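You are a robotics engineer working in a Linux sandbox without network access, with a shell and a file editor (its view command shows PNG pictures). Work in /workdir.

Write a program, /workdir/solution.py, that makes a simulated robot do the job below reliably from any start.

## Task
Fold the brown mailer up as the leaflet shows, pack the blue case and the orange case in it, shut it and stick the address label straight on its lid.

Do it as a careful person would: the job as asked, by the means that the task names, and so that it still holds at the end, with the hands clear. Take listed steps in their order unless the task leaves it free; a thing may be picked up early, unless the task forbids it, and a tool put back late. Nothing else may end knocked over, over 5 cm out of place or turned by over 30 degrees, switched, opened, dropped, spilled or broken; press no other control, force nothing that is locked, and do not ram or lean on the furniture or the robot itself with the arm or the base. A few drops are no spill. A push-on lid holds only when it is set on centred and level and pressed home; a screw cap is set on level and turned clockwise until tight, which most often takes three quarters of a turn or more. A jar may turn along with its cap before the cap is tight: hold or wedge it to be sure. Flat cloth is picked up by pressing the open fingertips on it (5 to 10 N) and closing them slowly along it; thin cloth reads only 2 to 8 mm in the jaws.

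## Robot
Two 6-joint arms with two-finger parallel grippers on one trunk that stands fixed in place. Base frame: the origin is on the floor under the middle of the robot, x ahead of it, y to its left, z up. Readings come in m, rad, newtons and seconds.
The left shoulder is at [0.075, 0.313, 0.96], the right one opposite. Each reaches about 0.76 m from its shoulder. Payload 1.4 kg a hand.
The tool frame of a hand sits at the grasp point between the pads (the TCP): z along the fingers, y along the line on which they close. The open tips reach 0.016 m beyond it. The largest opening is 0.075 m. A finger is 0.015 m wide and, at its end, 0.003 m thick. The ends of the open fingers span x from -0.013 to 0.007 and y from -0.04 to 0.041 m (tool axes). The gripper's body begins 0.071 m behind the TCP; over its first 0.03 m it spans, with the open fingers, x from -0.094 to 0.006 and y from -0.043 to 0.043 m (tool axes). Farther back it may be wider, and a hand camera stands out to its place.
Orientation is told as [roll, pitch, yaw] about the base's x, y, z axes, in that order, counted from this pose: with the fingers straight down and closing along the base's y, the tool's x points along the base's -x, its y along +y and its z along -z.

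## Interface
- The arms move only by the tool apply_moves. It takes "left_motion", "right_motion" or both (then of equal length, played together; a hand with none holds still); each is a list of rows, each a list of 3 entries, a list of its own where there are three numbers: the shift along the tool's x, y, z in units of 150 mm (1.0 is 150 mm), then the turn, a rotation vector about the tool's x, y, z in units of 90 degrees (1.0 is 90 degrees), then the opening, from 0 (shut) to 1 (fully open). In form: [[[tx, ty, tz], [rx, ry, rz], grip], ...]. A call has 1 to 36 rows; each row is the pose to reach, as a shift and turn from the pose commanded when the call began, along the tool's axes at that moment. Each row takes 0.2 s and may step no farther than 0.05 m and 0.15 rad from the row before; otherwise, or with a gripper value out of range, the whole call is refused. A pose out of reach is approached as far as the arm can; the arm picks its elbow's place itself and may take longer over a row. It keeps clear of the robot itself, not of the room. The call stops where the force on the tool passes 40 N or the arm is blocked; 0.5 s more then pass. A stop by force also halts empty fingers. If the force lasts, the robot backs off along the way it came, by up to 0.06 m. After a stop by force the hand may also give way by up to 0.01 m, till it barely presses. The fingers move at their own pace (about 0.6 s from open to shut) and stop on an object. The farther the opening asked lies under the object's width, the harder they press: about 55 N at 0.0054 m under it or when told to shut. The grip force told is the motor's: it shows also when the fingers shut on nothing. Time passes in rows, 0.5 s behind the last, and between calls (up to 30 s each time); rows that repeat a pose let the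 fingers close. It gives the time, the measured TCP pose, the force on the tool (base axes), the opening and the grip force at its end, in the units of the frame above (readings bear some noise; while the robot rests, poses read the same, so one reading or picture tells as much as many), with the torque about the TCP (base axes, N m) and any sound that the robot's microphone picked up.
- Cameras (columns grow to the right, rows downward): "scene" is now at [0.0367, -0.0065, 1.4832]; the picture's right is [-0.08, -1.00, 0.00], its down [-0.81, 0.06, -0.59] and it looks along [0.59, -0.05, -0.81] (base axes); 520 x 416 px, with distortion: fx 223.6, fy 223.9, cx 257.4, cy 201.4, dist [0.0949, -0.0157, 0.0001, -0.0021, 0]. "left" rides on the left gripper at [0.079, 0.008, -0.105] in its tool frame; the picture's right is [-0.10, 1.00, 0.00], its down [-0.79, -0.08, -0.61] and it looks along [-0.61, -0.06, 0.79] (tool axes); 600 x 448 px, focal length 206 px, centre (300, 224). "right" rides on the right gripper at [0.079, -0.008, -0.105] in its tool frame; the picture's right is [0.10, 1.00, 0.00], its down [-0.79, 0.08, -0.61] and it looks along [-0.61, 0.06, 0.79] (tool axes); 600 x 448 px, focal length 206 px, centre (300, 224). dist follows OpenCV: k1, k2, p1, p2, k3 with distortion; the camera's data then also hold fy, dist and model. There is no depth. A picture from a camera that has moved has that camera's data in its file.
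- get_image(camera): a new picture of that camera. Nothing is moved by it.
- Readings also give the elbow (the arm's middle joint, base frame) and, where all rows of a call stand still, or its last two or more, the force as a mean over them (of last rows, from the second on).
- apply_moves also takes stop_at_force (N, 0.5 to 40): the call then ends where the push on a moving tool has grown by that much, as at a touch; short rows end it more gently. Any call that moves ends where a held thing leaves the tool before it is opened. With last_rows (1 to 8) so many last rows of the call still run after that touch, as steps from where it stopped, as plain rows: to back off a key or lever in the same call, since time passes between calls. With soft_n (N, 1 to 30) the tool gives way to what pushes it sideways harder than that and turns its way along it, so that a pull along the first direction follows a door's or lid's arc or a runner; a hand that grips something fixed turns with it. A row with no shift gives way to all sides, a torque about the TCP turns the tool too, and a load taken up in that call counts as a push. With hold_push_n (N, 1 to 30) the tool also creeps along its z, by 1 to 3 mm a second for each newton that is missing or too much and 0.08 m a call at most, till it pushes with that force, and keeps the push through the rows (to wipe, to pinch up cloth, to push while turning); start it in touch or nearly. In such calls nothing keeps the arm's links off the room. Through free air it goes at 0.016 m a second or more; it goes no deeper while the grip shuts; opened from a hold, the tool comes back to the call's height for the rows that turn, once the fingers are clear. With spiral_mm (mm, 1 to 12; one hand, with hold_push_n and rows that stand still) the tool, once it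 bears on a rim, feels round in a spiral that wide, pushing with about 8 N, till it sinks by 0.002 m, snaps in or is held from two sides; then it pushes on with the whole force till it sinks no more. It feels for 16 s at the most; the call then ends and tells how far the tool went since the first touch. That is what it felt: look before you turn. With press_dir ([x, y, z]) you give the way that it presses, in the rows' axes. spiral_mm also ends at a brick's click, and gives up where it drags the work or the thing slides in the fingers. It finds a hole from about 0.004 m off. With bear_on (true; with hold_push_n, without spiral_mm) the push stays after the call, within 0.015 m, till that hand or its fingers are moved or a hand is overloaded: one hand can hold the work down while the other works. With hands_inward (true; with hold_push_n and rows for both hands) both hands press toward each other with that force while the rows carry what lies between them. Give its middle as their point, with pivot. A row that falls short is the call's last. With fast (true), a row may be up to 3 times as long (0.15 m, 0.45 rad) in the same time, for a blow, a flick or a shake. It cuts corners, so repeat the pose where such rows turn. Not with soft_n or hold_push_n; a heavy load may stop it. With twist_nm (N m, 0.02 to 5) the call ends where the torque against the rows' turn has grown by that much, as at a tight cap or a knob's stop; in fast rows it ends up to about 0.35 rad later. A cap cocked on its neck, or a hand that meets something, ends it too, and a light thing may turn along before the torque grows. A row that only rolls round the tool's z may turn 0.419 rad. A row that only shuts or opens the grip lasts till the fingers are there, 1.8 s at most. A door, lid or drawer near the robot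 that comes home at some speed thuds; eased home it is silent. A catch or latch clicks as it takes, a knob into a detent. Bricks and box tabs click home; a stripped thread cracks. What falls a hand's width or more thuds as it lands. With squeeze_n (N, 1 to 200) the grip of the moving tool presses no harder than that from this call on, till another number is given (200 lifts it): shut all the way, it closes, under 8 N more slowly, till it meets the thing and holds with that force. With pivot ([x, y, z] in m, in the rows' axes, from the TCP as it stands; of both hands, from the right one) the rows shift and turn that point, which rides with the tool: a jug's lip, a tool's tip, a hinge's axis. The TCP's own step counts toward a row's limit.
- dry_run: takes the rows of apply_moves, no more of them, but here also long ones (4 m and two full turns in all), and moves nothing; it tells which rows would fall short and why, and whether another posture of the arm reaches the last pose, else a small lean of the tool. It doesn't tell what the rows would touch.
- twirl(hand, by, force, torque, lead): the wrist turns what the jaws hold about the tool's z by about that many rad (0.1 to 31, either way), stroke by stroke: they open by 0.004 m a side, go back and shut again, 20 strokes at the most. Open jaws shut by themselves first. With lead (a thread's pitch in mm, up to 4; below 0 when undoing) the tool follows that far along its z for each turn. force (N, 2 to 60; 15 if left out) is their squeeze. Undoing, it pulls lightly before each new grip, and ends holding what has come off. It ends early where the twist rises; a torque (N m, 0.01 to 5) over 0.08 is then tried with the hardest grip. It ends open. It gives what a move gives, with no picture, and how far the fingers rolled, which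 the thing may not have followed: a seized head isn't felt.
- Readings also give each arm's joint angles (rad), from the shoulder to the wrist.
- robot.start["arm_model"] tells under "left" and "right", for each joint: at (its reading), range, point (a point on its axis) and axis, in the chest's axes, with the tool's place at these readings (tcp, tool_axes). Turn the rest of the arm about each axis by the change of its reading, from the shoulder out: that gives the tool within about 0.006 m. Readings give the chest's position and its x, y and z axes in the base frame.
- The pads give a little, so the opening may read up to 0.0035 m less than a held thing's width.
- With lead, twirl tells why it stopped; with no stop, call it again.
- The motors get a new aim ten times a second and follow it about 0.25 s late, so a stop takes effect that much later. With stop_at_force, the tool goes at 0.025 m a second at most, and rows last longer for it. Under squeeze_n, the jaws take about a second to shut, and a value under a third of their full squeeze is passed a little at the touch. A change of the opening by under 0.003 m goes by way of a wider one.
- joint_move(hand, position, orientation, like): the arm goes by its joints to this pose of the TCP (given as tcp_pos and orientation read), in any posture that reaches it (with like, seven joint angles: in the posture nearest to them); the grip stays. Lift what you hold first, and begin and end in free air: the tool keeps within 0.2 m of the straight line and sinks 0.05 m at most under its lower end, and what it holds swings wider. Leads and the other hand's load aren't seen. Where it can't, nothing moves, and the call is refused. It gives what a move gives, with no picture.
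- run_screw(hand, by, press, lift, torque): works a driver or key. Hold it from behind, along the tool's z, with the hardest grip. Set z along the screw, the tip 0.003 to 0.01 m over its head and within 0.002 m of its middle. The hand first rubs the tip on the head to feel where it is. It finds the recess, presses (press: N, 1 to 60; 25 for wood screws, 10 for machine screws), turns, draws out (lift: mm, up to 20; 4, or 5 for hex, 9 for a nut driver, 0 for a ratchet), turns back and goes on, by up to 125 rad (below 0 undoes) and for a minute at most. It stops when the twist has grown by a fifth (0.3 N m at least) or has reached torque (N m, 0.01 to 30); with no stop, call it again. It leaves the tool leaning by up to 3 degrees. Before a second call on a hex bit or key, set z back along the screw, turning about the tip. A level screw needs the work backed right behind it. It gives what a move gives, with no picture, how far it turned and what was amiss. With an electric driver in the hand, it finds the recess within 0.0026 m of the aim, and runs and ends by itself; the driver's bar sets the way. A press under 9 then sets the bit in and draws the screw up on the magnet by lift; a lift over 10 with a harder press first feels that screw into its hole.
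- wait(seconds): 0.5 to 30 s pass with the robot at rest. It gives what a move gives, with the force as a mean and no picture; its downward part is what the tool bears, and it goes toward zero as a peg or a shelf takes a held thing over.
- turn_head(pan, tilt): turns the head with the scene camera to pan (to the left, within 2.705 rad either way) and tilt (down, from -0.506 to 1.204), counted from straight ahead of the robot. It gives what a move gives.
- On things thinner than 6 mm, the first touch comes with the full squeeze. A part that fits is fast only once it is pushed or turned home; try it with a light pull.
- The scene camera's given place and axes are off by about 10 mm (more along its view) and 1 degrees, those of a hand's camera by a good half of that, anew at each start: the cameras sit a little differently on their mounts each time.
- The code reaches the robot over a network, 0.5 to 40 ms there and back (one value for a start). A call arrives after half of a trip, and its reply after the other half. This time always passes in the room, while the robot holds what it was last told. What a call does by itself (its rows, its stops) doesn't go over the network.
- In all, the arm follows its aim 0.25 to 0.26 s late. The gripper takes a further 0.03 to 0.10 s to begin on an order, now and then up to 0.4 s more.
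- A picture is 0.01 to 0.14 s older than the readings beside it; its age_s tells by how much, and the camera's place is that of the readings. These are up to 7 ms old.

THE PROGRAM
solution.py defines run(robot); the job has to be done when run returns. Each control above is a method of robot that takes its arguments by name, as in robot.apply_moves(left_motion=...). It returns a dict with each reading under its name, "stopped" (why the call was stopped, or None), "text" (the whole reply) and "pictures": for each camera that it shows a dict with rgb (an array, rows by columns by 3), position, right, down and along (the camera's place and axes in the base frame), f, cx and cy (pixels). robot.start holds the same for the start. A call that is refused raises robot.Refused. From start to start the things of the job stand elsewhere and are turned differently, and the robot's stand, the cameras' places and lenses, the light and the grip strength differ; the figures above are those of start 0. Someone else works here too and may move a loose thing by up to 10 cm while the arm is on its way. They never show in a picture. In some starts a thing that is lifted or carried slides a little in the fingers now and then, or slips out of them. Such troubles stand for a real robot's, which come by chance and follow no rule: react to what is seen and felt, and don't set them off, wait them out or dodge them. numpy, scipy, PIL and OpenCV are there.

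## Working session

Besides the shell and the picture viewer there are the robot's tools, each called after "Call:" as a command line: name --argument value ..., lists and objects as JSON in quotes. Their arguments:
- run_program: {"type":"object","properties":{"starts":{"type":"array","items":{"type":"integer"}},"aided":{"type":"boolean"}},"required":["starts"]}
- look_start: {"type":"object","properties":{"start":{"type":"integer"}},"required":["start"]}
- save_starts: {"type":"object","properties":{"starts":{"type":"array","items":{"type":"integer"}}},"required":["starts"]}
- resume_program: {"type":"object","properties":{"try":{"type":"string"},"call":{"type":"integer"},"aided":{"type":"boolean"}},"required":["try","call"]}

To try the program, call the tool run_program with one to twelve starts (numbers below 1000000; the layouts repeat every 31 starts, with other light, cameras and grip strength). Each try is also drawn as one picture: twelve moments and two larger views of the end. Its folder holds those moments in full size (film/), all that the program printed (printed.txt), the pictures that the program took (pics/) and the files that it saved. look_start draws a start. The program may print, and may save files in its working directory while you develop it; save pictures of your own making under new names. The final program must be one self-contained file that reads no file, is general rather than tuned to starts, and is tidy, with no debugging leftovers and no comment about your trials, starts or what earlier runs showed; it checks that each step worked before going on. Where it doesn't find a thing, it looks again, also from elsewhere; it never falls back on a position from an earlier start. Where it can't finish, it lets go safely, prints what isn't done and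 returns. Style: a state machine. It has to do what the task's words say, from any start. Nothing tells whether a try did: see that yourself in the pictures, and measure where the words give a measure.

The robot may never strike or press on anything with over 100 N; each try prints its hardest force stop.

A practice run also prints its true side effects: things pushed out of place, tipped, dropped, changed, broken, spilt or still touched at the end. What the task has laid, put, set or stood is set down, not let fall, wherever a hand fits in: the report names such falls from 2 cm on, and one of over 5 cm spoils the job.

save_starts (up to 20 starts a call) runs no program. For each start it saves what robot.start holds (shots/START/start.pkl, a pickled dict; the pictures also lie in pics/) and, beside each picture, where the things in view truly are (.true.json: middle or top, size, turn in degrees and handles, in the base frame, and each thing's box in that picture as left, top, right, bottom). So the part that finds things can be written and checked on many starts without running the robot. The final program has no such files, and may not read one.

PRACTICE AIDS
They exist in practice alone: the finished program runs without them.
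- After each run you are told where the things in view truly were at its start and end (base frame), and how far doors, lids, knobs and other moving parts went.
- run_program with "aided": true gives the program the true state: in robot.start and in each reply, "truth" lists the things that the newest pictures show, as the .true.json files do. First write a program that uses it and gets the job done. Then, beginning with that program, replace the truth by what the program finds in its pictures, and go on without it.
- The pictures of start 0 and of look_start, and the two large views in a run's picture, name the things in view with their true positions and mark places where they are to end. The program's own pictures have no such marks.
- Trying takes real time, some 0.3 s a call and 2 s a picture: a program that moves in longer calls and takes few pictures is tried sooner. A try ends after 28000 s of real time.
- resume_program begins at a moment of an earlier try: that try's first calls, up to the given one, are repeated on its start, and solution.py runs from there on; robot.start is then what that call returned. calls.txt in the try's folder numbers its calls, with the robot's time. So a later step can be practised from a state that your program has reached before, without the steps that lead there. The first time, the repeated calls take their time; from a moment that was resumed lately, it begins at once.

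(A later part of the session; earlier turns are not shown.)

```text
truly, at the start (base frame, m): brown mailer middle [0.511, 0.059, 0.741], turned 54.0 degrees; blue case middle [0.613, 0.385, 0.748], turned -84.0 degrees; brown mailer inside top [0.508, 0.061, 0.743], turned 54.0 degrees; orange case middle [0.416, 0.341, 0.748], turned -35.0 degrees; address label middle [0.546, -0.185, 0.815], turned -93.0 degrees; brown mailer tuck flap middle [0.329, 0.189, 0.741], turned to -0.0 degrees (shut 90.0, open 0.0); brown mailer lid middle [0.387, 0.148, 0.741], turned to -0.0 degrees (shut 90.0, open 0.0); brown mailer right lid wing middle [0.44, 0.223, 0.741], turned to 0.0 degrees (shut 90.0, open 0.0); brown mailer left lid wing middle [0.333, 0.073, 0.741], turned to 0.0 degrees (shut 90.0, open 0.0); brown mailer back wall middle [0.448, 0.104, 0.741], turned to -0.0 degrees (shut 90.0, open 0.0); brown mailer left inner wall middle [0.411, -0.081, 0.741], turned to -0.0 degrees (shut 90.0, open 0.0); brown mailer left back ear middle [0.391, 0.021, 0.741], turned to 0.0 degrees (shut 90.0, open 0.0); brown mailer right back ear middle [0.509, 0.185, 0.741], turned to 0.0 degrees (shut 90.0, open 0.0); brown mailer left wall top middle [0.428, -0.056, 0.741], turned to -0.0 degrees (shut 90.0, open 0.0); brown mailer left outer wall middle [0.446, -0.031, 0.741], turned to -0.0 degrees (shut 90.0, open 0.0); brown mailer right outer wall middle [0.576, 0.149, 0.741], turned to -0.0 degrees (shut 90.0, open 0.0)
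truly, at the end (base frame, m): brown mailer middle [0.469, 0.089, 0.741], turned -79.0 degrees; address label middle [0.482, 0.07, 0.796], turned -79.0 degrees; yellow lead middle [0.363, 0.612, 0.743]; green lead middle [0.447, 0.612, 0.743]; green knurled adaptor middle [0.51, -0.575, 0.767], turned -90.0 degrees; brown mailer left wall top middle [0.454, 0.168, 0.797], turned to 80.9 degrees (shut 90.0, open 0.0); brown mailer left front ear middle [0.422, 0.161, 0.77], turned to 89.8 degrees (shut 90.0, open 0.0); brown mailer left outer wall middle [0.453, 0.171, 0.769], turned to 89.6 degrees (shut 90.0, open 0.0); brown mailer left inner wall middle [0.454, 0.164, 0.771], turned to 98.2 degrees (shut 90.0, open 0.0); yellow plug middle [0.34, 0.738, 0.747], turned 5.0 degrees; yellow plug middle [0.386, 0.738, 0.747], turned 1.0 degrees; brown mailer lid middle [0.47, 0.089, 0.794], turned to 91.4 degrees (shut 90.0, open 0.0); green plug middle [0.424, 0.738, 0.747], turned 178.0 degrees; brown mailer front wall middle [0.417, 0.079, 0.768], turned to 81.4 degrees (shut 90.0, open 0.0); brown mailer tuck flap middle [0.423, 0.08, 0.768], turned to 87.9 degrees (shut 90.0, open 0.0); yellow knurled adaptor middle [0.63, -0.575, 0.767], turned -90.0 degrees
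truly, parts that move: brown mailer tuck flap turns from 90 (shut) to 0 (open) degrees: -0 at the start, -0 to 117 on the way, 87.9 at the end; brown mailer lid turns from 90 (shut) to 0 (open) degrees: -0 at the start, -2.4 to 99.1 on the way, 91.4 at the end; brown mailer right lid wing turns from 90 (shut) to 0 (open) degrees: 0 at the start, 0 to 165.9 on the way, 96.6 at the end; brown mailer left lid wing turns from 90 (shut) to 0 (open) degrees: 0 at the start, 0 to 171.7 on the way, 99.7 at the end; brown mailer back wall turns from 90 (shut) to 0 (open) degrees: -0 at the start, -0 to 139.8 on the way, 91.4 at the end; brown mailer left inner wall turns from 90 (shut) to 0 (open) degrees: -0 at the start, -3.2 to 109.4 on the way, 98.2 at the end; brown mailer left back ear turns from 90 (shut) to 0 (open) degrees: 0 at the start, -5.3 to 156.9 on the way, 89.4 at the end; brown mailer right back ear turns from 90 (shut) to 0 (open) degrees: 0 at the start, -4.5 to 154.5 on the way, 89.4 at the end

start 28: the program ran to its end; ended at 833 s after 440 calls; force stops 0; side effects: none; picture: runs/106_start28/film.png
truly, at the start (base frame, m): brown mailer middle [0.41, 0.01, 0.741], turned -9.0 degrees; blue case middle [0.451, 0.341, 0.748], turned 56.0 degrees; brown mailer inside top [0.411, 0.014, 0.743], turned -9.0 degrees; orange case middle [0.282, 0.292, 0.748], turned -108.0 degrees; address label middle [0.358, -0.259, 0.815], turned -66.0 degrees; brown mailer left lid wing middle [0.343, 0.175, 0.741], turned to 0.0 degrees (shut 90.0, open 0.0); brown mailer left back ear middle [0.321, 0.1, 0.741], turned to 0.0 degrees (shut 90.0, open 0.0); brown mailer lid middle [0.433, 0.161, 0.741], turned to -0.0 degrees (shut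 90.0, open 0.0); brown mailer left front ear middle [0.298, -0.049, 0.741], turned to -0.0 degrees (shut 90.0, open 0.0); brown mailer tuck flap middle [0.444, 0.232, 0.741], turned to -0.0 degrees (shut 90.0, open 0.0); brown mailer back wall middle [0.422, 0.087, 0.741], turned to -0.0 degrees (shut 90.0, open 0.0); brown mailer left wall top middle [0.27, 0.032, 0.741], turned to -0.0 degrees (shut 90.0, open 0.0); brown mailer left outer wall middle [0.3, 0.027, 0.741], turned to -0.0 degrees (shut 90.0, open 0.0); brown mailer left inner wall middle [0.24, 0.037, 0.741], turned to -0.0 degrees (shut 90.0, open 0.0); brown mailer front wall middle [0.398, -0.065, 0.741], turned to 0.0 degrees (shut 90.0, open 0.0); brown mailer right lid wing middle [0.524, 0.148, 0.741], turned to 0.0 degrees (shut 90.0, open 0.0)
truly, at the end (base frame, m): address label middle [0.452, 0.043, 0.796], turned -75.0 degrees; yellow lead middle [0.263, 0.562, 0.743]; green lead middle [0.347, 0.562, 0.743]; label feeder middle [0.402, -0.239, 0.777], turned -66.0 degrees; green knurled adaptor middle [0.41, -0.625, 0.767], turned -90.0 degrees; yellow plug middle [0.286, 0.688, 0.747], turned 1.0 degrees; green plug middle [0.324, 0.688, 0.747], turned 178.0 degrees; green plug middle [0.37, 0.688, 0.747], turned 1.0 degrees; brown mailer left wall top middle [0.419, 0.138, 0.797], turned to 83.2 degrees (shut 90.0, open 0.0); brown mailer left outer wall middle [0.418, 0.141, 0.769], turned to 89.5 degrees (shut 90.0, open 0.0); brown mailer left front ear middle [0.388, 0.128, 0.77], turned to 89.8 degrees (shut 90.0, open 0.0); brown mailer left inner wall middle [0.42, 0.134, 0.771], turned to 96.0 degrees (shut 90.0, open 0.0); yellow knurled adaptor middle [0.53, -0.625,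 0.767], turned -90.0 degrees; fittings board middle [0.5, -0.655, 0.748], turned -90.0 degrees; brown mailer lid middle [0.442, 0.061, 0.794], turned to 91.4 degrees (shut 90.0, open 0.0)
truly, parts that move: brown mailer left lid wing turns from 90 (shut) to 0 (open) degrees: 0 at the start, 0 to 165.8 on the way, 96.3 at the end; brown mailer left back ear turns from 90 (shut) to 0 (open) degrees: 0 at the start, -5.2 to 157.9 on the way, 89.4 at the end; brown mailer lid turns from 90 (shut) to 0 (open) degrees: -0 at the start, -2.3 to 96.5 on the way, 91.4 at the end; brown mailer left front ear turns from 90 (shut) to 0 (open) degrees: -0 at the start, -0.9 to 157.4 on the way, 89.8 at the end; brown mailer tuck flap turns from 90 (shut) to 0 (open) degrees: -0 at the start, -0 to 117.1 on the way, 87.9 at the end; brown mailer back wall turns from 90 (shut) to 0 (open) degrees: -0 at the start, -0 to 139.8 on the way, 91.4 at the end; brown mailer left wall top turns from 90 (shut) to 0 (open) degrees: -0 at the start, -1.3 to 91.7 on the way, 83.2 at the end; brown mailer left outer wall turns from 90 (shut) to 0 (open) degrees: -0 at the start, -0 to 90.5 on the way, 89.5 at the end

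start 29: the program ran to its end; ended at 855 s after 461 calls; force stops 0; side effects: none; picture: runs/106_start29/film.png
truly, at the start (base frame, m): brown mailer middle [0.488, 0.121, 0.741], turned 65.0 degrees; blue case middle [0.615, 0.378, 0.748], turned 27.0 degrees; brown mailer inside top [0.484, 0.123, 0.743], turned 65.0 degrees; orange case middle [0.405, 0.376, 0.748], turned 143.0 degrees; address label middle [0.503, -0.231, 0.815], turned -59.0 degrees; brown mailer left lid wing middle [0.31, 0.101, 0.741], turned to 0.0 degrees (shut 90.0, open 0.0); brown mailer left back ear middle [0.377, 0.06, 0.741], turned to 0.0 degrees (shut 90.0, open 0.0); brown mailer left inner wall middle [0.416, -0.035, 0.741], turned to -0.0 degrees (shut 90.0, open 0.0); brown mailer left wall top middle [0.428, -0.008, 0.741], turned to -0.0 degrees (shut 90.0, open 0.0); brown mailer left outer wall middle [0.441, 0.02, 0.741], turned to -0.0 degrees (shut 90.0, open 0.0); brown mailer tuck flap middle [0.284, 0.214, 0.741], turned to -0.0 degrees (shut 90.0, open 0.0); brown mailer lid middle [0.349, 0.185, 0.741], turned to -0.0 degrees (shut 90.0, open 0.0); brown mailer right lid wing middle [0.387, 0.268, 0.741], turned to 0.0 degrees (shut 90.0, open 0.0); brown mailer back wall middle [0.417, 0.153, 0.741], turned to -0.0 degrees (shut 90.0, open 0.0); brown mailer right back ear middle [0.461, 0.245, 0.741], turned to 0.0 degrees (shut 90.0, open 0.0); brown mailer left front ear middle [0.514, -0.003, 0.741], turned to -0.0 degrees (shut 90.0, open 0.0)
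truly, at the end (base frame, m): brown mailer middle [0.441, 0.062, 0.741], turned -81.0 degrees; address label middle [0.456, 0.041, 0.797], turned -81.0 degrees; yellow lead middle [0.363, 0.562, 0.743]; green lead middle [0.447, 0.562, 0.743]; yellow plug middle [0.34, 0.688, 0.747], turned 5.0 degrees; brown mailer left wall top middle [0.429, 0.141, 0.797], turned to 79.8 degrees (shut 90.0, open 0.0); green knurled adaptor middle [0.51, -0.625, 0.767], turned -90.0 degrees; yellow plug middle [0.386, 0.688, 0.747], turned 1.0 degrees; brown mailer left front ear middle [0.397, 0.136, 0.77], turned to 89.8 degrees (shut 90.0, open 0.0); brown mailer left outer wall middle [0.428, 0.144, 0.769], turned to 89.6 degrees (shut 90.0, open 0.0); green plug middle [0.424, 0.688, 0.747], turned 177.0 degrees; brown mailer left inner wall middle [0.429, 0.137, 0.771], turned to 99.3 degrees (shut 90.0, open 0.0); label feeder middle [0.545, -0.207, 0.777], turned -59.0 degrees; green plug middle [0.47, 0.688, 0.747], turned 1.0 degrees; brown mailer lid middle [0.441, 0.062, 0.794], turned to 91.4 degrees (shut 90.0, open 0.0); brown mailer front wall middle [0.388, 0.054, 0.768], turned to 81.3 degrees (shut 90.0, open 0.0)
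truly, parts that move: brown mailer left lid wing turns from 90 (shut) to 0 (open) degrees: 0 at the start, -0.1 to 172 on the way, 99.4 at the end; brown mailer left back ear turns from 90 (shut) to 0 (open) degrees: 0 at the start, -5.1 to 163.1 on the way, 89.4 at the end; brown mailer left inner wall turns from 90 (shut) to 0 (open) degrees: -0 at the start, -2.5 to 110.7 on the way, 99.3 at the end; brown mailer left wall top turns from 90 (shut) to 0 (open) degrees: -0 at the start, -1.9 to 90.3 on the way, 79.8 at the end; brown mailer left outer wall turns from 90 (shut) to 0 (open) degrees: -0 at the start, -0 to 90.5 on the way, 89.6 at the end; brown mailer tuck flap turns from 90 (shut) to 0 (open) degrees: -0 at the start, -0 to 117 on the way, 87.9 at the end; brown mailer lid turns from 90 (shut) to 0 (open) degrees: -0 at the start, -2.6 to 99.3 on the way, 91.4 at the end; brown mailer right lid wing turns from 90 (shut) to 0 (open) degrees: 0 at the start, 0 to 165.1 on the way, 95.6 at the end

start 30: the program ran to its end; ended at 876 s after 472 calls; force stops 0; side effects: none; picture: runs/106_start30/film.png
truly, at the start (base frame, m): brown mailer middle [0.503, -0.011, 0.741], turned 149.0 degrees; blue case middle [0.395, 0.281, 0.748], turned -58.0 degrees; brown mailer inside top [0.501, -0.014, 0.743], turned 149.0 degrees; orange case middle [0.607, 0.144, 0.748], turned 39.0 degrees; address label middle [0.556, -0.344, 0.815], turned -59.0 degrees; brown mailer right inner wall middle [0.355, 0.077, 0.741], turned to -0.0 degrees (shut 90.0, open 0.0); brown mailer right wall top middle [0.381, 0.062, 0.741], turned to -0.0 degrees (shut 90.0, open 0.0); brown mailer right front ear middle [0.454, 0.106, 0.741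], turned to -0.0 degrees (shut 90.0, open 0.0); brown mailer right lid wing middle [0.346, -0.095, 0.741], turned to 0.0 degrees (shut 90.0, open 0.0); brown mailer right outer wall middle [0.407, 0.046, 0.741], turned to -0.0 degrees (shut 90.0, open 0.0); brown mailer tuck flap middle [0.389, -0.203, 0.741], turned to -0.0 degrees (shut 90.0, open 0.0); brown mailer lid middle [0.425, -0.142, 0.741], turned to -0.0 degrees (shut 90.0, open 0.0); brown mailer right back ear middle [0.377, -0.024, 0.741], turned to 0.0 degrees (shut 90.0, open 0.0); brown mailer back wall middle [0.463, -0.077, 0.741], turned to -0.0 degrees (shut 90.0, open 0.0); brown mailer front wall middle [0.542, 0.055, 0.741], turned to 0.0 degrees (shut 90.0, open 0.0); brown mailer left lid wing middle [0.504, -0.189, 0.741], turned to 0.0 degrees (shut 90.0, open 0.0)
truly, at the end (base frame, m): address label middle [0.463, 0.05, 0.796], turned -72.0 degrees; yellow lead middle [0.363, 0.462, 0.743]; green lead middle [0.447, 0.462, 0.743]; yellow plug middle [0.34, 0.588, 0.747], turned 5.0 degrees; yellow plug middle [0.386, 0.588, 0.747], turned 1.0 degrees; green plug middle [0.424, 0.588, 0.747], turned 177.0 degrees; brown mailer left wall top middle [0.422, 0.143, 0.797], turned to 81.3 degrees (shut 90.0, open 0.0); brown mailer left outer wall middle [0.421, 0.146, 0.769], turned to 89.5 degrees (shut 90.0, open 0.0); brown mailer left front ear middle [0.392, 0.133, 0.77], turned to 89.8 degrees (shut 90.0, open 0.0); brown mailer left inner wall middle [0.423, 0.14, 0.771], turned to 97.9 degrees (shut 90.0, open 0.0); label feeder middle [0.598, -0.319, 0.777], turned -59.0 degrees; brown mailer lid middle [0.447, 0.067, 0.794], turned to 91.4 degrees (shut 90.0, open 0.0);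 green knurled adaptor middle [0.51, -0.725, 0.767], turned -90.0 degrees; brown mailer tuck flap middle [0.402, 0.052, 0.768], turned to 87.9 degrees (shut 90.0, open 0.0); brown mailer front wall middle [0.396, 0.05, 0.768], turned to 81.5 degrees (shut 90.0, open 0.0)
truly, parts that move: brown mailer right inner wall turns from 90 (shut) to 0 (open) degrees: -0 at the start, -0 to 107.6 on the way, 99 at the end; brown mailer right wall top turns from 90 (shut) to 0 (open) degrees: -0 at the start, -0.1 to 85.5 on the way, 80.1 at the end; brown mailer right front ear turns from 90 (shut) to 0 (open) degrees: -0 at the start, -0.4 to 154.9 on the way, 89.8 at the end; brown mailer right lid wing turns from 90 (shut) to 0 (open) degrees: 0 at the start, -0.1 to 172 on the way, 99.5 at the end; brown mailer right outer wall turns from 90 (shut) to 0 (open) degrees: -0 at the start, -1.7 to 91.3 on the way, 89.6 at the end; brown mailer tuck flap turns from 90 (shut) to 0 (open) degrees: -0 at the start, -0 to 117 on the way, 87.9 at the end; brown mailer lid turns from 90 (shut) to 0 (open) degrees: -0 at the start, -1.6 to 97.3 on the way, 91.4 at the end; brown mailer right back ear turns from 90 (shut) to 0 (open) degrees: 0 at the start, -4.4 to 156.4 on the way, 89.4 at the end

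start 8: the program ran to its end; ended at 828 s after 450 calls; force stops 0; side effects: none; picture: runs/106_start8/film.png
truly, at the start (base frame, m): brown mailer middle [0.374, 0.108, 0.741], turned -141.0 degrees; blue case middle [0.391, 0.335, 0.748], turned -32.0 degrees; brown mailer inside top [0.376, 0.105, 0.743], turned -141.0 degrees; orange case middle [0.56, 0.272, 0.748], turned -86.0 degrees; address label middle [0.348, -0.263, 0.815], turned -53.0 degrees; brown mailer right inner wall middle [0.24, 0.0, 0.741], turned to -0.0 degrees (shut 90.0, open 0.0); brown mailer right wall top middle [0.264, 0.019, 0.741], turned to -0.0 degrees (shut 90.0, open 0.0); brown mailer left front ear middle [0.405, 0.231, 0.741], turned to -0.0 degrees (shut 90.0, open 0.0); brown mailer right back ear middle [0.343, -0.014, 0.741], turned to 0.0 degrees (shut 90.0, open 0.0); brown mailer right outer wall middle [0.288, 0.038, 0.741], turned to -0.0 degrees (shut 90.0, open 0.0); brown mailer front wall middle [0.326, 0.168, 0.741], turned to 0.0 degrees (shut 90.0, open 0.0); brown mailer right lid wing middle [0.399, -0.068, 0.741], turned to 0.0 degrees (shut 90.0, open 0.0); brown mailer left outer wall middle [0.46, 0.178, 0.741], turned to -0.0 degrees (shut 90.0, open 0.0); brown mailer right front ear middle [0.248, 0.103, 0.741], turned to -0.0 degrees (shut 90.0, open 0.0); brown mailer left wall top middle [0.484, 0.198, 0.741], turned to -0.0 degrees (shut 90.0, open 0.0); brown mailer left inner wall middle [0.507, 0.216, 0.741], turned to -0.0 degrees (shut 90.0, open 0.0)
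truly, at the end (base frame, m): address label middle [0.47, 0.071, 0.796], turned -74.0 degrees; yellow lead middle [0.313, 0.562, 0.743]; green lead middle [0.397, 0.562, 0.743]; label feeder middle [0.386, -0.234, 0.777], turned -53.0 degrees; brown mailer left wall top middle [0.431, 0.168, 0.797], turned to 80.7 degrees (shut 90.0, open 0.0); green knurled adaptor middle [0.46, -0.625, 0.767], turned -90.0 degrees; brown mailer left front ear middle [0.4, 0.159, 0.77], turned to 89.8 degrees (shut 90.0, open 0.0); brown mailer left outer wall middle [0.43, 0.171, 0.769], turned to 89.6 degrees (shut 90.0, open 0.0); brown mailer left inner wall middle [0.432, 0.164, 0.771], turned to 98.4 degrees (shut 90.0, open 0.0); yellow plug middle [0.29, 0.688, 0.747], turned 5.0 degrees; yellow plug middle [0.336, 0.688, 0.747], turned 1.0 degrees; green plug middle [0.374, 0.688, 0.747], turned 177.0 degrees; green plug middle [0.42, 0.688, 0.747], turned 1.0 degrees; brown mailer lid middle [0.453, 0.091, 0.794], turned to 91.4 degrees (shut 90.0, open 0.0); yellow knurled adaptor middle [0.58, -0.625, 0.767], turned -90.0 degrees; fittings board middle [0.55, -0.655, 0.748], turned -90.0 degrees
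truly, parts that move: brown mailer right inner wall turns from 90 (shut) to 0 (open) degrees: -0 at the start, -0 to 109.5 on the way, 100.4 at the end; brown mailer right wall top turns from 90 (shut) to 0 (open) degrees: -0 at the start, -0.1 to 82.7 on the way, 78.7 at the end; brown mailer left front ear turns from 90 (shut) to 0 (open) degrees: -0 at the start, -0.9 to 151.3 on the way, 89.8 at the end; brown mailer right back ear turns from 90 (shut) to 0 (open) degrees: 0 at the start, -4.6 to 157.1 on the way, 89.4 at the end; brown mailer right outer wall turns from 90 (shut) to 0 (open) degrees: -0 at the start, -1.4 to 91.2 on the way, 89.6 at the end; brown mailer front wall turns from 90 (shut) to 0 (open) degrees: 0 at the start, -2.5 to 87.2 on the way, 81.3 at the end; brown mailer right lid wing turns from 90 (shut) to 0 (open) degrees: 0 at the start, 0 to 172 on the way, 100.1 at the end; brown mailer left outer wall turns from 90 (shut) to 0 (open) degrees: -0 at the start, -0 to 90.5 on the way, 89.6 at the end

start 10: the program ran to its end; ended at 893 s after 472 calls; force stops 0; side effects: none; picture: runs/106_start10/film.png
truly, at the start (base frame, m): brown mailer middle [0.409, 0.022, 0.741], turned 121.0 degrees; blue case middle [0.261, 0.353, 0.748], turned 8.0 degrees; brown mailer inside top [0.405, 0.02, 0.743], turned 121.0 degrees; orange case middle [0.492, 0.355, 0.748], turned 94.0 degrees; address label middle [0.358, -0.253, 0.815], turned -71.0 degrees; brown mailer lid middle [0.278, -0.057, 0.741], turned to -0.0 degrees (shut 90.0, open 0.0); brown mailer tuck flap middle [0.217, -0.093, 0.741], turned to -0.0 degrees (shut 90.0, open 0.0); brown mailer back wall middle [0.343, -0.018, 0.741], turned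 to -0.0 degrees (shut 90.0, open 0.0); brown mailer right lid wing middle [0.231, 0.022, 0.741], turned to 0.0 degrees (shut 90.0, open 0.0); brown mailer right inner wall middle [0.321, 0.169, 0.741], turned to -0.0 degrees (shut 90.0, open 0.0); brown mailer left lid wing middle [0.325, -0.135, 0.741], turned to 0.0 degrees (shut 90.0, open 0.0); brown mailer right back ear middle [0.292, 0.07, 0.741], turned to 0.0 degrees (shut 90.0, open 0.0); brown mailer right wall top middle [0.336, 0.144, 0.741], turned to -0.0 degrees (shut 90.0, open 0.0); brown mailer left back ear middle [0.396, -0.104, 0.741], turned to 0.0 degrees (shut 90.0, open 0.0); brown mailer right outer wall middle [0.352, 0.117, 0.741], turned to -0.0 degrees (shut 90.0, open 0.0); brown mailer right front ear middle [0.422, 0.148, 0.741], turned to -0.0 degrees (shut 90.0, open 0.0)
truly, at the end (base frame, m): address label middle [0.467, 0.037, 0.796], turned -74.0 degrees; green lead middle [0.347, 0.562, 0.743]; yellow lead middle [0.263, 0.562, 0.743]; label feeder middle [0.404, -0.238, 0.777], turned -71.0 degrees; green knurled adaptor middle [0.41, -0.625, 0.767], turned -90.0 degrees; yellow plug middle [0.286, 0.688, 0.747], turned 1.0 degrees; green plug middle [0.324, 0.688, 0.747], turned 177.0 degrees; green plug middle [0.37, 0.688, 0.747], turned 1.0 degrees; brown mailer left wall top middle [0.428, 0.132, 0.797], turned to 82.3 degrees (shut 90.0, open 0.0); yellow knurled adaptor middle [0.53, -0.625, 0.767], turned -90.0 degrees; brown mailer left outer wall middle [0.427, 0.135, 0.769], turned to 89.5 degrees (shut 90.0, open 0.0); brown mailer left front ear middle [0.398, 0.122, 0.77], turned to 89.8 degrees (shut 90.0, open 0.0); brown mailer left inner wall middle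 [0.429, 0.128, 0.771], turned to 96.9 degrees (shut 90.0, open 0.0); fittings board middle [0.5, -0.655, 0.748], turned -90.0 degrees; brown mailer lid middle [0.452, 0.055, 0.794], turned to 91.4 degrees (shut 90.0, open 0.0)
truly, parts that move: brown mailer lid turns from 90 (shut) to 0 (open) degrees: -0 at the start, -2.3 to 98 on the way, 91.4 at the end; brown mailer tuck flap turns from 90 (shut) to 0 (open) degrees: -0 at the start, -0 to 116.9 on the way, 87.9 at the end; brown mailer back wall turns from 90 (shut) to 0 (open) degrees: -0 at the start, -0 to 139.9 on the way, 91.4 at the end; brown mailer right lid wing turns from 90 (shut) to 0 (open) degrees: 0 at the start, 0 to 172 on the way, 100.3 at the end; brown mailer right inner wall turns from 90 (shut) to 0 (open) degrees: -0 at the start, -0 to 107.8 on the way, 99.1 at the end; brown mailer left lid wing turns from 90 (shut) to 0 (open) degrees: 0 at the start, 0 to 165.7 on the way, 98.3 at the end; brown mailer right back ear turns from 90 (shut) to 0 (open) degrees: 0 at the start, -4.8 to 150.3 on the way, 89.4 at the end; brown mailer right wall top turns from 90 (shut) to 0 (open) degrees: -0 at the start, -0 to 86.1 on the way, 80.1 at the end

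start 17: the program ran to its end; ended at 841 s after 456 calls; force stops 0; side effects: none; picture: runs/106_start17/film.png
truly, at the start (base frame, m): brown mailer middle [0.527, -0.126, 0.741], turned 13.0 degrees; blue case middle [0.359, 0.137, 0.748], turned -65.0 degrees; brown mailer inside top [0.526, -0.122, 0.743], turned 13.0 degrees; orange case middle [0.415, 0.305, 0.748], turned -175.0 degrees; address label middle [0.414, -0.359, 0.815], turned -78.0 degrees; brown mailer left inner wall middle [0.36, -0.165, 0.741], turned to -0.0 degrees (shut 90.0, open 0.0); brown mailer left wall top middle [0.389, -0.158, 0.741], turned to -0.0 degrees (shut 90.0, open 0.0); brown mailer left outer wall middle [0.419, -0.151, 0.741], turned to -0.0 degrees (shut 90.0, open 0.0); brown mailer left front ear middle [0.445, -0.223, 0.741], turned to -0.0 degrees (shut 90.0, open 0.0); brown mailer left back ear middle [0.411, -0.075, 0.741], turned to 0.0 degrees (shut 90.0, open 0.0); brown mailer left lid wing middle [0.403, 0.002, 0.741], turned to 0.0 degrees (shut 90.0, open 0.0); brown mailer tuck flap middle [0.476, 0.092, 0.741], turned to -0.0 degrees (shut 90.0, open 0.0); label feeder middle [0.461, -0.349, 0.777], turned -78.0 degrees; brown mailer front wall middle [0.544, -0.201, 0.741], turned to 0.0 degrees (shut 90.0, open 0.0); brown mailer back wall middle [0.51, -0.051, 0.741], turned to -0.0 degrees (shut 90.0, open 0.0); brown mailer lid middle [0.493, 0.022, 0.741], turned to -0.0 degrees (shut 90.0, open 0.0)
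truly, at the end (base frame, m): brown mailer middle [0.464, 0.06, 0.741], turned -80.0 degrees; address label middle [0.477, 0.04, 0.796], turned -80.0 degrees; yellow lead middle [0.363, 0.462, 0.743]; label feeder middle [0.461, -0.349, 0.777], turned -78.0 degrees; green lead middle [0.447, 0.462, 0.743]; yellow plug middle [0.34, 0.588, 0.747], turned 5.0 degrees; yellow plug middle [0.386, 0.588, 0.747], turned 1.0 degrees; green plug middle [0.424, 0.588, 0.747], turned 177.0 degrees; brown mailer left wall top middle [0.449, 0.139, 0.797], turned to 82.8 degrees (shut 90.0, open 0.0); brown mailer left front ear middle [0.418, 0.133, 0.77], turned to 89.8 degrees (shut 90.0, open 0.0); brown mailer left outer wall middle [0.449, 0.142, 0.769], turned to 89.5 degrees (shut 90.0, open 0.0); brown mailer left inner wall middle [0.45, 0.135, 0.771], turned to 96.4 degrees (shut 90.0, open 0.0); green knurled adaptor middle [0.51, -0.725, 0.767], turned -90.0 degrees; brown mailer lid middle [0.464, 0.06, 0.794], turned to 91.4 degrees (shut 90.0, open 0.0); brown mailer front wall middle [0.411, 0.05, 0.768], turned to 81.7 degrees (shut 90.0, open 0.0); brown mailer tuck flap middle [0.418, 0.052, 0.768], turned to 87.9 degrees (shut 90.0, open 0.0)
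truly, parts that move: brown mailer left inner wall turns from 90 (shut) to 0 (open) degrees: -0 at the start, -2.1 to 110 on the way, 96.4 at the end; brown mailer left wall top turns from 90 (shut) to 0 (open) degrees: -0 at the start, -1.9 to 92.6 on the way, 82.8 at the end; brown mailer left outer wall turns from 90 (shut) to 0 (open) degrees: -0 at the start, -0 to 90.5 on the way, 89.5 at the end; brown mailer left front ear turns from 90 (shut) to 0 (open) degrees: -0 at the start, -0.9 to 151.5 on the way, 89.8 at the end; brown mailer left back ear turns from 90 (shut) to 0 (open) degrees: 0 at the start, -4.8 to 156.3 on the way, 89.4 at the end; brown mailer left lid wing turns from 90 (shut) to 0 (open) degrees: 0 at the start, -0.1 to 172 on the way, 99.7 at the end; brown mailer tuck flap turns from 90 (shut) to 0 (open) degrees: -0 at the start, -0 to 116.9 on the way, 87.9 at the end; brown mailer front wall turns from 90 (shut) to 0 (open) degrees: 0 at the start, -3 to 86.5 on the way, 81.7 at the end

start 19: the program ran to its end; ended at 817 s after 435 calls; force stops 0; side effects: none; picture: runs/106_start19/film.png
truly, at the start (base frame, m): brown mailer middle [0.336, 0.004, 0.741], turned -102.0 degrees; blue case middle [0.596, 0.039, 0.748], turned -116.0 degrees; brown mailer inside top [0.34, 0.003, 0.743], turned -102.0 degrees; orange case middle [0.451, 0.257, 0.748], turned -117.0 degrees; address label middle [0.559, -0.372, 0.815], turned -75.0 degrees; brown mailer left front ear middle [0.284, 0.119, 0.741], turned to -0.0 degrees (shut 90.0, open 0.0); brown mailer left outer wall middle [0.36, 0.113, 0.741], turned to -0.0 degrees (shut 90.0, open 0.0); brown mailer left wall top middle [0.366, 0.143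, 0.741], turned to -0.0 degrees (shut 90.0, open 0.0); brown mailer left inner wall middle [0.372, 0.172, 0.741], turned to -0.0 degrees (shut 90.0, open 0.0); brown mailer front wall middle [0.261, 0.02, 0.741], turned to 0.0 degrees (shut 90.0, open 0.0); brown mailer left back ear middle [0.431, 0.088, 0.741], turned to 0.0 degrees (shut 90.0, open 0.0); brown mailer right wall top middle [0.307, -0.134, 0.741], turned to -0.0 degrees (shut 90.0, open 0.0); brown mailer right outer wall middle [0.313, -0.104, 0.741], turned to -0.0 degrees (shut 90.0, open 0.0); brown mailer right inner wall middle [0.3, -0.164, 0.741], turned to -0.0 degrees (shut 90.0, open 0.0); brown mailer back wall middle [0.412, -0.012, 0.741], turned to -0.0 degrees (shut 90.0, open 0.0); brown mailer right front ear middle [0.241, -0.079, 0.741], turned to -0.0 degrees (shut 90.0, open 0.0)
truly, at the end (base frame, m): brown mailer middle [0.453, 0.056, 0.741], turned -79.0 degrees; address label middle [0.471, 0.033, 0.797], turned -80.0 degrees; yellow lead middle [0.313, 0.412, 0.743]; green lead middle [0.397, 0.412, 0.743]; yellow plug middle [0.29, 0.538, 0.747], turned 5.0 degrees; yellow plug middle [0.336, 0.538, 0.747], turned 1.0 degrees; green plug middle [0.374, 0.538, 0.747], turned 178.0 degrees; green plug middle [0.42, 0.538, 0.747], turned 1.0 degrees; brown mailer left wall top middle [0.438, 0.135, 0.797], turned to 83.3 degrees (shut 90.0, open 0.0); brown mailer left front ear middle [0.407, 0.129, 0.77], turned to 89.8 degrees (shut 90.0, open 0.0); brown mailer left outer wall middle [0.438, 0.139, 0.769], turned to 89.5 degrees (shut 90.0, open 0.0); brown mailer left inner wall middle [0.439, 0.132, 0.771], turned to 95.9 degrees (shut 90.0, open 0.0); label feeder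 middle [0.605, -0.36, 0.777], turned -75.0 degrees; brown mailer lid middle [0.453, 0.057, 0.794], turned to 91.4 degrees (shut 90.0, open 0.0); brown mailer front wall middle [0.4, 0.047, 0.768], turned to 81.7 degrees (shut 90.0, open 0.0); brown mailer tuck flap middle [0.407, 0.048, 0.768], turned to 87.9 degrees (shut 90.0, open 0.0)
truly, parts that move: brown mailer left front ear turns from 90 (shut) to 0 (open) degrees: -0 at the start, -0.8 to 150.1 on the way, 89.8 at the end; brown mailer left outer wall turns from 90 (shut) to 0 (open) degrees: -0 at the start, -0 to 90.5 on the way, 89.5 at the end; brown mailer left wall top turns from 90 (shut) to 0 (open) degrees: -0 at the start, -1.8 to 91.1 on the way, 83.3 at the end; brown mailer left inner wall turns from 90 (shut) to 0 (open) degrees: -0 at the start, -2.4 to 108.1 on the way, 95.9 at the end; brown mailer front wall turns from 90 (shut) to 0 (open) degrees: 0 at the start, -3.4 to 87.8 on the way, 81.7 at the end; brown mailer left back ear turns from 90 (shut) to 0 (open) degrees: 0 at the start, -5.2 to 155.5 on the way, 89.3 at the end; brown mailer right wall top turns from 90 (shut) to 0 (open) degrees: -0 at the start, -0 to 87.3 on the way, 79.4 at the end; brown mailer right outer wall turns from 90 (shut) to 0 (open) degrees: -0 at the start, -1.7 to 91.6 on the way, 89.6 at the end

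start 13: the program ran to its end; ended at 865 s after 464 calls; force stops 0; side effects: none; picture: runs/106_start13/film.png
truly, at the start (base frame, m): brown mailer middle [0.431, -0.007, 0.741], turned -88.0 degrees; blue case middle [0.578, 0.268, 0.748], turned 11.0 degrees; brown mailer inside top [0.435, -0.006, 0.743], turned -88.0 degrees; orange case middle [0.593, 0.175, 0.748], turned 90.0 degrees; address label middle [0.512, -0.339, 0.815], turned -79.0 degrees; brown mailer right front ear middle [0.359, -0.11, 0.741], turned to -0.0 degrees (shut 90.0, open 0.0); brown mailer right outer wall middle [0.434, -0.118, 0.741], turned to -0.0 degrees (shut 90.0, open 0.0); brown mailer front wall middle [0.354, -0.009, 0.741], turned to 0.0 degrees (shut 90.0, open 0.0); brown mailer right wall top middle [0.435, -0.148, 0.741], turned to -0.0 degrees (shut 90.0, open 0.0); brown mailer left front ear middle [0.352, 0.092, 0.741], turned to -0.0 degrees (shut 90.0, open 0.0); brown mailer right inner wall middle [0.436, -0.178, 0.741], turned to -0.0 degrees (shut 90.0, open 0.0); brown mailer left inner wall middle [0.426, 0.165, 0.741], turned to -0.0 degrees (shut 90.0, open 0.0); brown mailer left wall top middle [0.427, 0.135, 0.741], turned to -0.0 degrees (shut 90.0, open 0.0); brown mailer left outer wall middle [0.428, 0.104, 0.741], turned to -0.0 degrees (shut 90.0, open 0.0); brown mailer right back ear middle [0.51, -0.106, 0.741], turned to 0.0 degrees (shut 90.0, open 0.0); brown mailer back wall middle [0.508, -0.004, 0.741], turned to -0.0 degrees (shut 90.0, open 0.0)
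truly, at the end (base frame, m): brown mailer middle [0.439, 0.084, 0.741], turned -76.0 degrees; address label middle [0.454, 0.063, 0.796], turned -77.0 degrees; yellow lead middle [0.363, 0.462, 0.743]; green lead middle [0.447, 0.462, 0.743]; yellow plug middle [0.34, 0.588, 0.747], turned 5.0 degrees; yellow plug middle [0.386, 0.588, 0.747], turned 1.0 degrees; green plug middle [0.424, 0.588, 0.747], turned 177.0 degrees; green plug middle [0.47, 0.588, 0.747], turned 1.0 degrees; brown mailer left wall top middle [0.42, 0.162, 0.797], turned to 84.3 degrees (shut 90.0, open 0.0); label feeder middle [0.559, -0.33, 0.777], turned -79.0 degrees; brown mailer left front ear middle [0.389, 0.154, 0.77], turned to 89.8 degrees (shut 90.0, open 0.0); brown mailer left outer wall middle [0.419, 0.165, 0.769], turned to 89.5 degrees (shut 90.0, open 0.0); brown mailer left inner wall middle [0.421, 0.158, 0.77], turned to 94.9 degrees (shut 90.0, open 0.0); brown mailer lid middle [0.439, 0.084, 0.794], turned to 91.4 degrees (shut 90.0, open 0.0); brown mailer front wall middle [0.387, 0.071, 0.768], turned to 82.0 degrees (shut 90.0, open 0.0); brown mailer tuck flap middle [0.393, 0.073, 0.768], turned to 87.9 degrees (shut 90.0, open 0.0)
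truly, parts that move: brown mailer right front ear turns from 90 (shut) to 0 (open) degrees: -0 at the start, -0 to 153.8 on the way, 89.8 at the end; brown mailer right outer wall turns from 90 (shut) to 0 (open) degrees: -0 at the start, -1.9 to 91.2 on the way, 89.5 at the end; brown mailer front wall turns from 90 (shut) to 0 (open) degrees: 0 at the start, -2.9 to 86.4 on the way, 82 at the end; brown mailer right wall top turns from 90 (shut) to 0 (open) degrees: -0 at the start, -0.1 to 87.4 on the way, 84 at the end; brown mailer left front ear turns from 90 (shut) to 0 (open) degrees: -0 at the start, -0.9 to 158.2 on the way, 89.8 at the end; brown mailer right inner wall turns from 90 (shut) to 0 (open) degrees: -0 at the start, -0 to 112.1 on the way, 95.2 at the end; brown mailer left inner wall turns from 90 (shut) to 0 (open) degrees: -0 at the start, -2 to 109 on the way, 94.9 at the end; brown mailer left wall top turns from 90 (shut) to 0 (open) degrees: -0 at the start, -1.4 to 91.9 on the way, 84.3 at the end
```

```bash
cd /workdir; ./trb 106
```

```text
== 8:  828 DONE back 91 flap 88 front 81 lbe 89 lfe 90 li 98 lo 90 lt 81 lw 97 lid 91 rbe 89 rfe 90 ri 100 ro 90 rt 79 rw 100  label [23.9 10.8 55. ] turn 0.000 tilt 3 [0.794, 0.798]
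== 10:  893 DONE back 91 flap 88 front 82 lbe 89 lfe 90 li 97 lo 90 lt 82 lw 98 lid 91 rbe 89 rfe 90 ri 99 ro 90 rt 80 rw 100  label [21.6  9.1 55. ] turn -1.000 tilt 3 [0.794, 0.798]
== 13:  865 DONE back 91 flap 88 front 82 lbe 89 lfe 90 li 95 lo 90 lt 84 lw 100 lid 91 rbe 89 rfe 90 ri 95 ro 90 rt 84 rw 98  label [24.   9.5 55. ] turn -1.000 tilt 3 [0.794, 0.798]
== 17:  841 DONE back 91 flap 88 front 82 lbe 89 lfe 90 li 96 lo 90 lt 83 lw 100 lid 91 rbe 89 rfe 90 ri 98 ro 90 rt 81 rw 100  label [22.   9.3 55. ] turn 0.000 tilt 3 [0.794, 0.798]
== 19:  817 DONE back 91 flap 88 front 82 lbe 89 lfe 90 li 96 lo 90 lt 83 lw 100 lid 91 rbe 89 rfe 90 ri 100 ro 90 rt 79 rw 98  label [26.  13.3 56. ] turn -1.000 tilt 3 [0.795, 0.799]
== 23:  886 DONE back 91 flap 88 front 82 lbe 89 lfe 90 li 96 lo 90 lt 83 lw 97 lid 91 rbe 89 rfe 90 ri 100 ro 90 rt 79 rw 100  label [21.3  9.8 55. ] turn 0.000 tilt 3 [0.794, 0.798]
== 24:  879 DONE back 91 flap 88 front 82 lbe 89 lfe 90 li 98 lo 90 lt 81 lw 96 lid 91 rbe 89 rfe 90 ri 99 ro 90 rt 80 rw 94  label [23.5  5.7 56. ] turn 1.000 tilt 3 [0.795, 0.799]
 359 the left back ear is stuck [fold_ears, overbend
== 25:  917 DONE back 91 flap 88 front 82 lbe 89 lfe 90 li 97 lo 90 lt 82 lw 100 lid 91 rbe 89 rfe 90 ri 99 ro 90 rt 80 rw 95  label [20.9  8.2 55. ] turn 1.000 tilt 3 [0.794, 0.798]
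 485 "the right side didnt roll over" [seat_side
 519 "the right side didnt roll over" [seat_side
== 27:  860 DONE back 91 flap 88 front 81 lbe 89 lfe 90 li 98 lo 90 lt 81 lw 100 lid 91 rbe 89 rfe 90 ri 99 ro 90 rt 80 rw 97  label [21.1  9.1 55. ] turn 0.000 tilt 3 [0.794, 0.798]
== 28:  833 DONE back 91 flap 88 front 82 lbe 89 lfe 90 li 96 lo 90 lt 83 lw 96 lid 91 rbe 89 rfe 90 ri 100 ro 90 rt 79 rw 100  label [20.1  4.7 55. ] turn -1.000 tilt 3 [0.794, 0.798]
== 29:  855 DONE back 91 flap 88 front 81 lbe 89 lfe 90 li 99 lo 90 lt 80 lw 99 lid 91 rbe 89 rfe 90 ri 100 ro 90 rt 79 rw 96  label [24.6 -9.3 56. ] turn -3.000 tilt 3 [0.795, 0.798]
== 30:  876 DONE back 91 flap 88 front 82 lbe 89 lfe 90 li 98 lo 90 lt 81 lw 96 lid 91 rbe 89 rfe 90 ri 99 ro 90 rt 80 rw 100  label [21.1 10.  55. ] turn 0.000 tilt 3 [0.794, 0.798]
```

```bash
cd /workdir; cp -r src src_bak_2045; for s in 29 19 28; do echo "== $s"; awk '/STATE stick_label/{p=1} /STATE check_lid/{p=0} p' runs/106_start$s/log.txt | grep -v "smooth_lab \|peer room" | cut -c1-300 | sed -E "s/\{'name.*'centre': //; s/'size.*'yaw'//; s/'foot.*//" | cut -c1-190; done
```

```text
== 29
 782 STATE stick_label #427 at <x 463 y 66 yaw -79 plate 0 front 88 z 0 roll 0 pitch 0 back 90 lid 90 flap 90> back 85 flap 83 front 81 lbe 89 lfe 90 li 99 lo 90 lt 80 lw 99 lid 95 rbe 89 rf
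 782   fit n337/0.88 m -2 -3 -0 0d
 790   fit n75/0.79 m -3 -7 -0 0d
 790 held label <x 480 y 51 z 98 yaw -78 pitch -30> <x 476 y 54 z 98 yaw -78 pitch -30> n48/1.00 sd 1.2 0.9 2.4 1.7 3.1 [0.474, 0.056, 0.836], : -78.0, 'tilt': 34, 
 792   .stick_labe r(23 -7 90) lag(1 -1 3) g0.4  | m -3 -7 -0 0d
 794   .stick_labe r(24 -13 65) lag(2 -3 3) g0.4  | m -3 -7 -0 0d
 798   .stick_labe l(17 26 59) lag(-1 -4 1) g0.0  | m -3 -7 -0 0d
 799   .stick_labe r(26 -13 67) lag(4 -2 0) g12.4  | m -3 -7 -0 0d
 802   .stick_labe r(24 -47 82) lag(2 -1 2) g12.4  | m -3 -7 -0 0d
 811   .stick_labe l(20 -6 60) lag(2 18 2) g0.0 back 91 flap 88 lid 91 | m -3 -7 -0 0d
 812   .ease l(21 -23 63) lag(3 1 5) g0.0  | m -3 -7 -0 0d
 813   .lift_off l(19 -28 108) lag(1 -4 -0) g0.0  | m -3 -7 -0 0d
 817 STATE smooth_label #442 at <x 467 y 66 yaw -78 plate 0 front 88 z 0 roll 0 pitch 0 back 90 lid 90 flap 90> back 91 flap 88 front 81 lbe 89 lfe 90 li 99 lo 90 lt 80 lw 99 lid 91 rbe 89 r
 817   fit n310/0.78 m -4 17 -0 3d
 824   fit n107/0.76 m -5 20 -0 3d
 824 stuck label 0.87 <x 457 y 40 z 58 yaw -82> n58/1.00 sd 0.6 0.6 1.4 [21.3 12.9 58. ] -0.638
 824 true label [24.6 -9.3 56. ] turn -3.000 tilt 3 [0.796, 0.798]
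 844   .ease l(7 -14 68) lag(1 -3 -4) g0.0  | m -5 20 -0 3d
 844   .lift_off l(8 -12 101) lag(2 -1 -1) g0.0  | m -5 20 -0 3d
 848 true label [24.6 -9.3 56. ] turn -3.000 tilt 3 [0.795, 0.798]
== 19
 738 STATE stick_label #401 at <x 466 y 64 yaw -78 plate 0 front 88 z 0 roll 0 pitch 0 back 90 lid 90 flap 90> back 84 flap 82 front 82 lbe 89 lfe 90 li 96 lo 89 lt 83 lw 100 lid 95 rbe 89 r
 738   fit n298/0.77 m 4 0 -0 0d
 748   fit n112/0.78 m 2 -4 -0 0d
 748 held label <x 482 y 48 z 98 yaw -78 pitch -30> <x 474 y 49 z 97 yaw -78 pitch -30> n44/0.94 sd 1.3 1.1 2.6 1.9 3.3 [0.478, 0.046, 0.828], : -78.0, 'tilt': 35, 
 750   .stick_labe r(22 -5 79) lag(2 -4 -8) g0.4  | m 2 -4 -0 0d
 752   .stick_labe r(23 -9 62) lag(2 -3 0) g0.4 flap 79 lid 99 | m 2 -4 -0 0d
 761   .stick_labe l(17 29 56) lag(-1 -1 -2) g0.0  | m 2 -4 -0 0d
 762   .stick_labe r(23 -9 64) lag(3 -3 -3) g12.0  | m 2 -4 -0 0d
 764   .stick_labe r(21 -46 73) lag(1 -4 -7) g12.3  | m 2 -4 -0 0d
 772   .stick_labe l(18 -2 58) lag(0 22 0) g0.0 back 91 flap 88 lid 91 | m 2 -4 -0 0d
 774   .ease l(20 -20 62) lag(2 4 4) g0.0  | m 2 -4 -0 0d
 774   .lift_off l(19 -25 111) lag(1 -1 3) g0.0  | m 2 -4 -0 0d
 778 STATE smooth_label #416 at <x 471 y 63 yaw -78 plate 0 front 88 z 0 roll 0 pitch 0 back 90 lid 90 flap 90> back 91 flap 88 front 82 lbe 89 lfe 90 li 96 lo 90 lt 83 lw 100 lid 91 rbe 89 
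 778   fit n294/0.77 m 2 16 -0 1d
 786   fit n99/0.72 m 2 7 -0 1d
 786 stuck label 0.89 <x 469 y 35 z 58 yaw -81> n46/0.79 sd 0.8 0.6 1.5 [25.4 19.1 58. ] -1.155
 786 true label [26.  13.3 56. ] turn -1.000 tilt 3 [0.795, 0.799]
 806   .ease l(10 -4 72) lag(0 0 0) g0.0  | m 2 7 -0 1d
 806   .lift_off l(10 -3 103) lag(0 2 1) g0.0  | m 2 7 -0 1d
 810 true label [26.  13.3 56. ] turn -1.000 tilt 3 [0.795, 0.799]
== 28
 753 STATE stick_label #406 at <x 468 y 70 yaw -73 plate 0 front 88 z 0 roll 0 pitch 0 back 90 lid 90 flap 90> back 91 flap 88 front 82 lbe 89 lfe 90 li 96 lo 90 lt 83 lw 96 lid 91 rbe 89 rf
 753   fit n337/0.76 m -4 -2 -0 1d
 762   fit n96/0.62 m -7 -1 -0 0d
 762 held label <x 485 y 56 z 98 yaw -74 pitch -30> <x 490 y 59 z 99 yaw -71 pitch -30> n35/0.70 sd 1.5 1.3 2.4 2.1 3.4 [0.485, 0.066, 0.842], : -72.0, 'tilt': 33, 
 764   .stick_labe r(21 -14 92) lag(2 0 5) g0.2  | m -7 -1 -0 0d
 766   .stick_labe r(21 -22 64) lag(3 -2 2) g0.2  | m -7 -1 -0 0d
 774   .stick_labe l(15 26 58) lag(-3 -4 -0) g0.2  | m -7 -1 -0 0d
 775   .stick_labe r(21 -20 73) lag(2 -0 6) g12.1  | m -7 -1 -0 0d
 778   .stick_labe r(20 -54 87) lag(2 1 7) g12.1  | m -7 -1 -0 0d
 787   .stick_labe l(19 -4 59) lag(1 20 1) g0.2  | m -7 -1 -0 0d
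 788   .ease l(21 -22 60) lag(3 2 2) g0.2  | m -7 -1 -0 0d
 789   .lift_off l(18 -26 108) lag(-0 -2 -0) g0.2  | m -7 -1 -0 0d
 793 STATE smooth_label #421 at <x 467 y 67 yaw -73 plate 0 front 88 z 0 roll 0 pitch 0 back 90 lid 90 flap 90> back 91 flap 88 front 82 lbe 89 lfe 90 li 96 lo 90 lt 83 lw 96 lid 91 rbe 89 r
 793   fit n323/0.70 m -9 22 -0 1d
 800   fit n106/0.77 m -6 -0 -0 0d
 800 stuck label 0.93 <x 455 y 38 z 58 yaw -76> n58/1.00 sd 0.5 0.6 1.4 [18.7  6.6 58. ] -1.485
 800 true label [19.1  4.9 56. ] turn -1.000 tilt 3 [0.795, 0.798]
 819   .ease l(3 -19 71) lag(0 -2 -1) g0.0  | m -7 0 -0 0d
 820   .lift_off l(3 -19 104) lag(-0 -2 2) g0.0  | m -7 0 -0 0d
 824 true label [20.1  4.7 55. ] turn -1.000 tilt 3 [0.794, 0.798]
```

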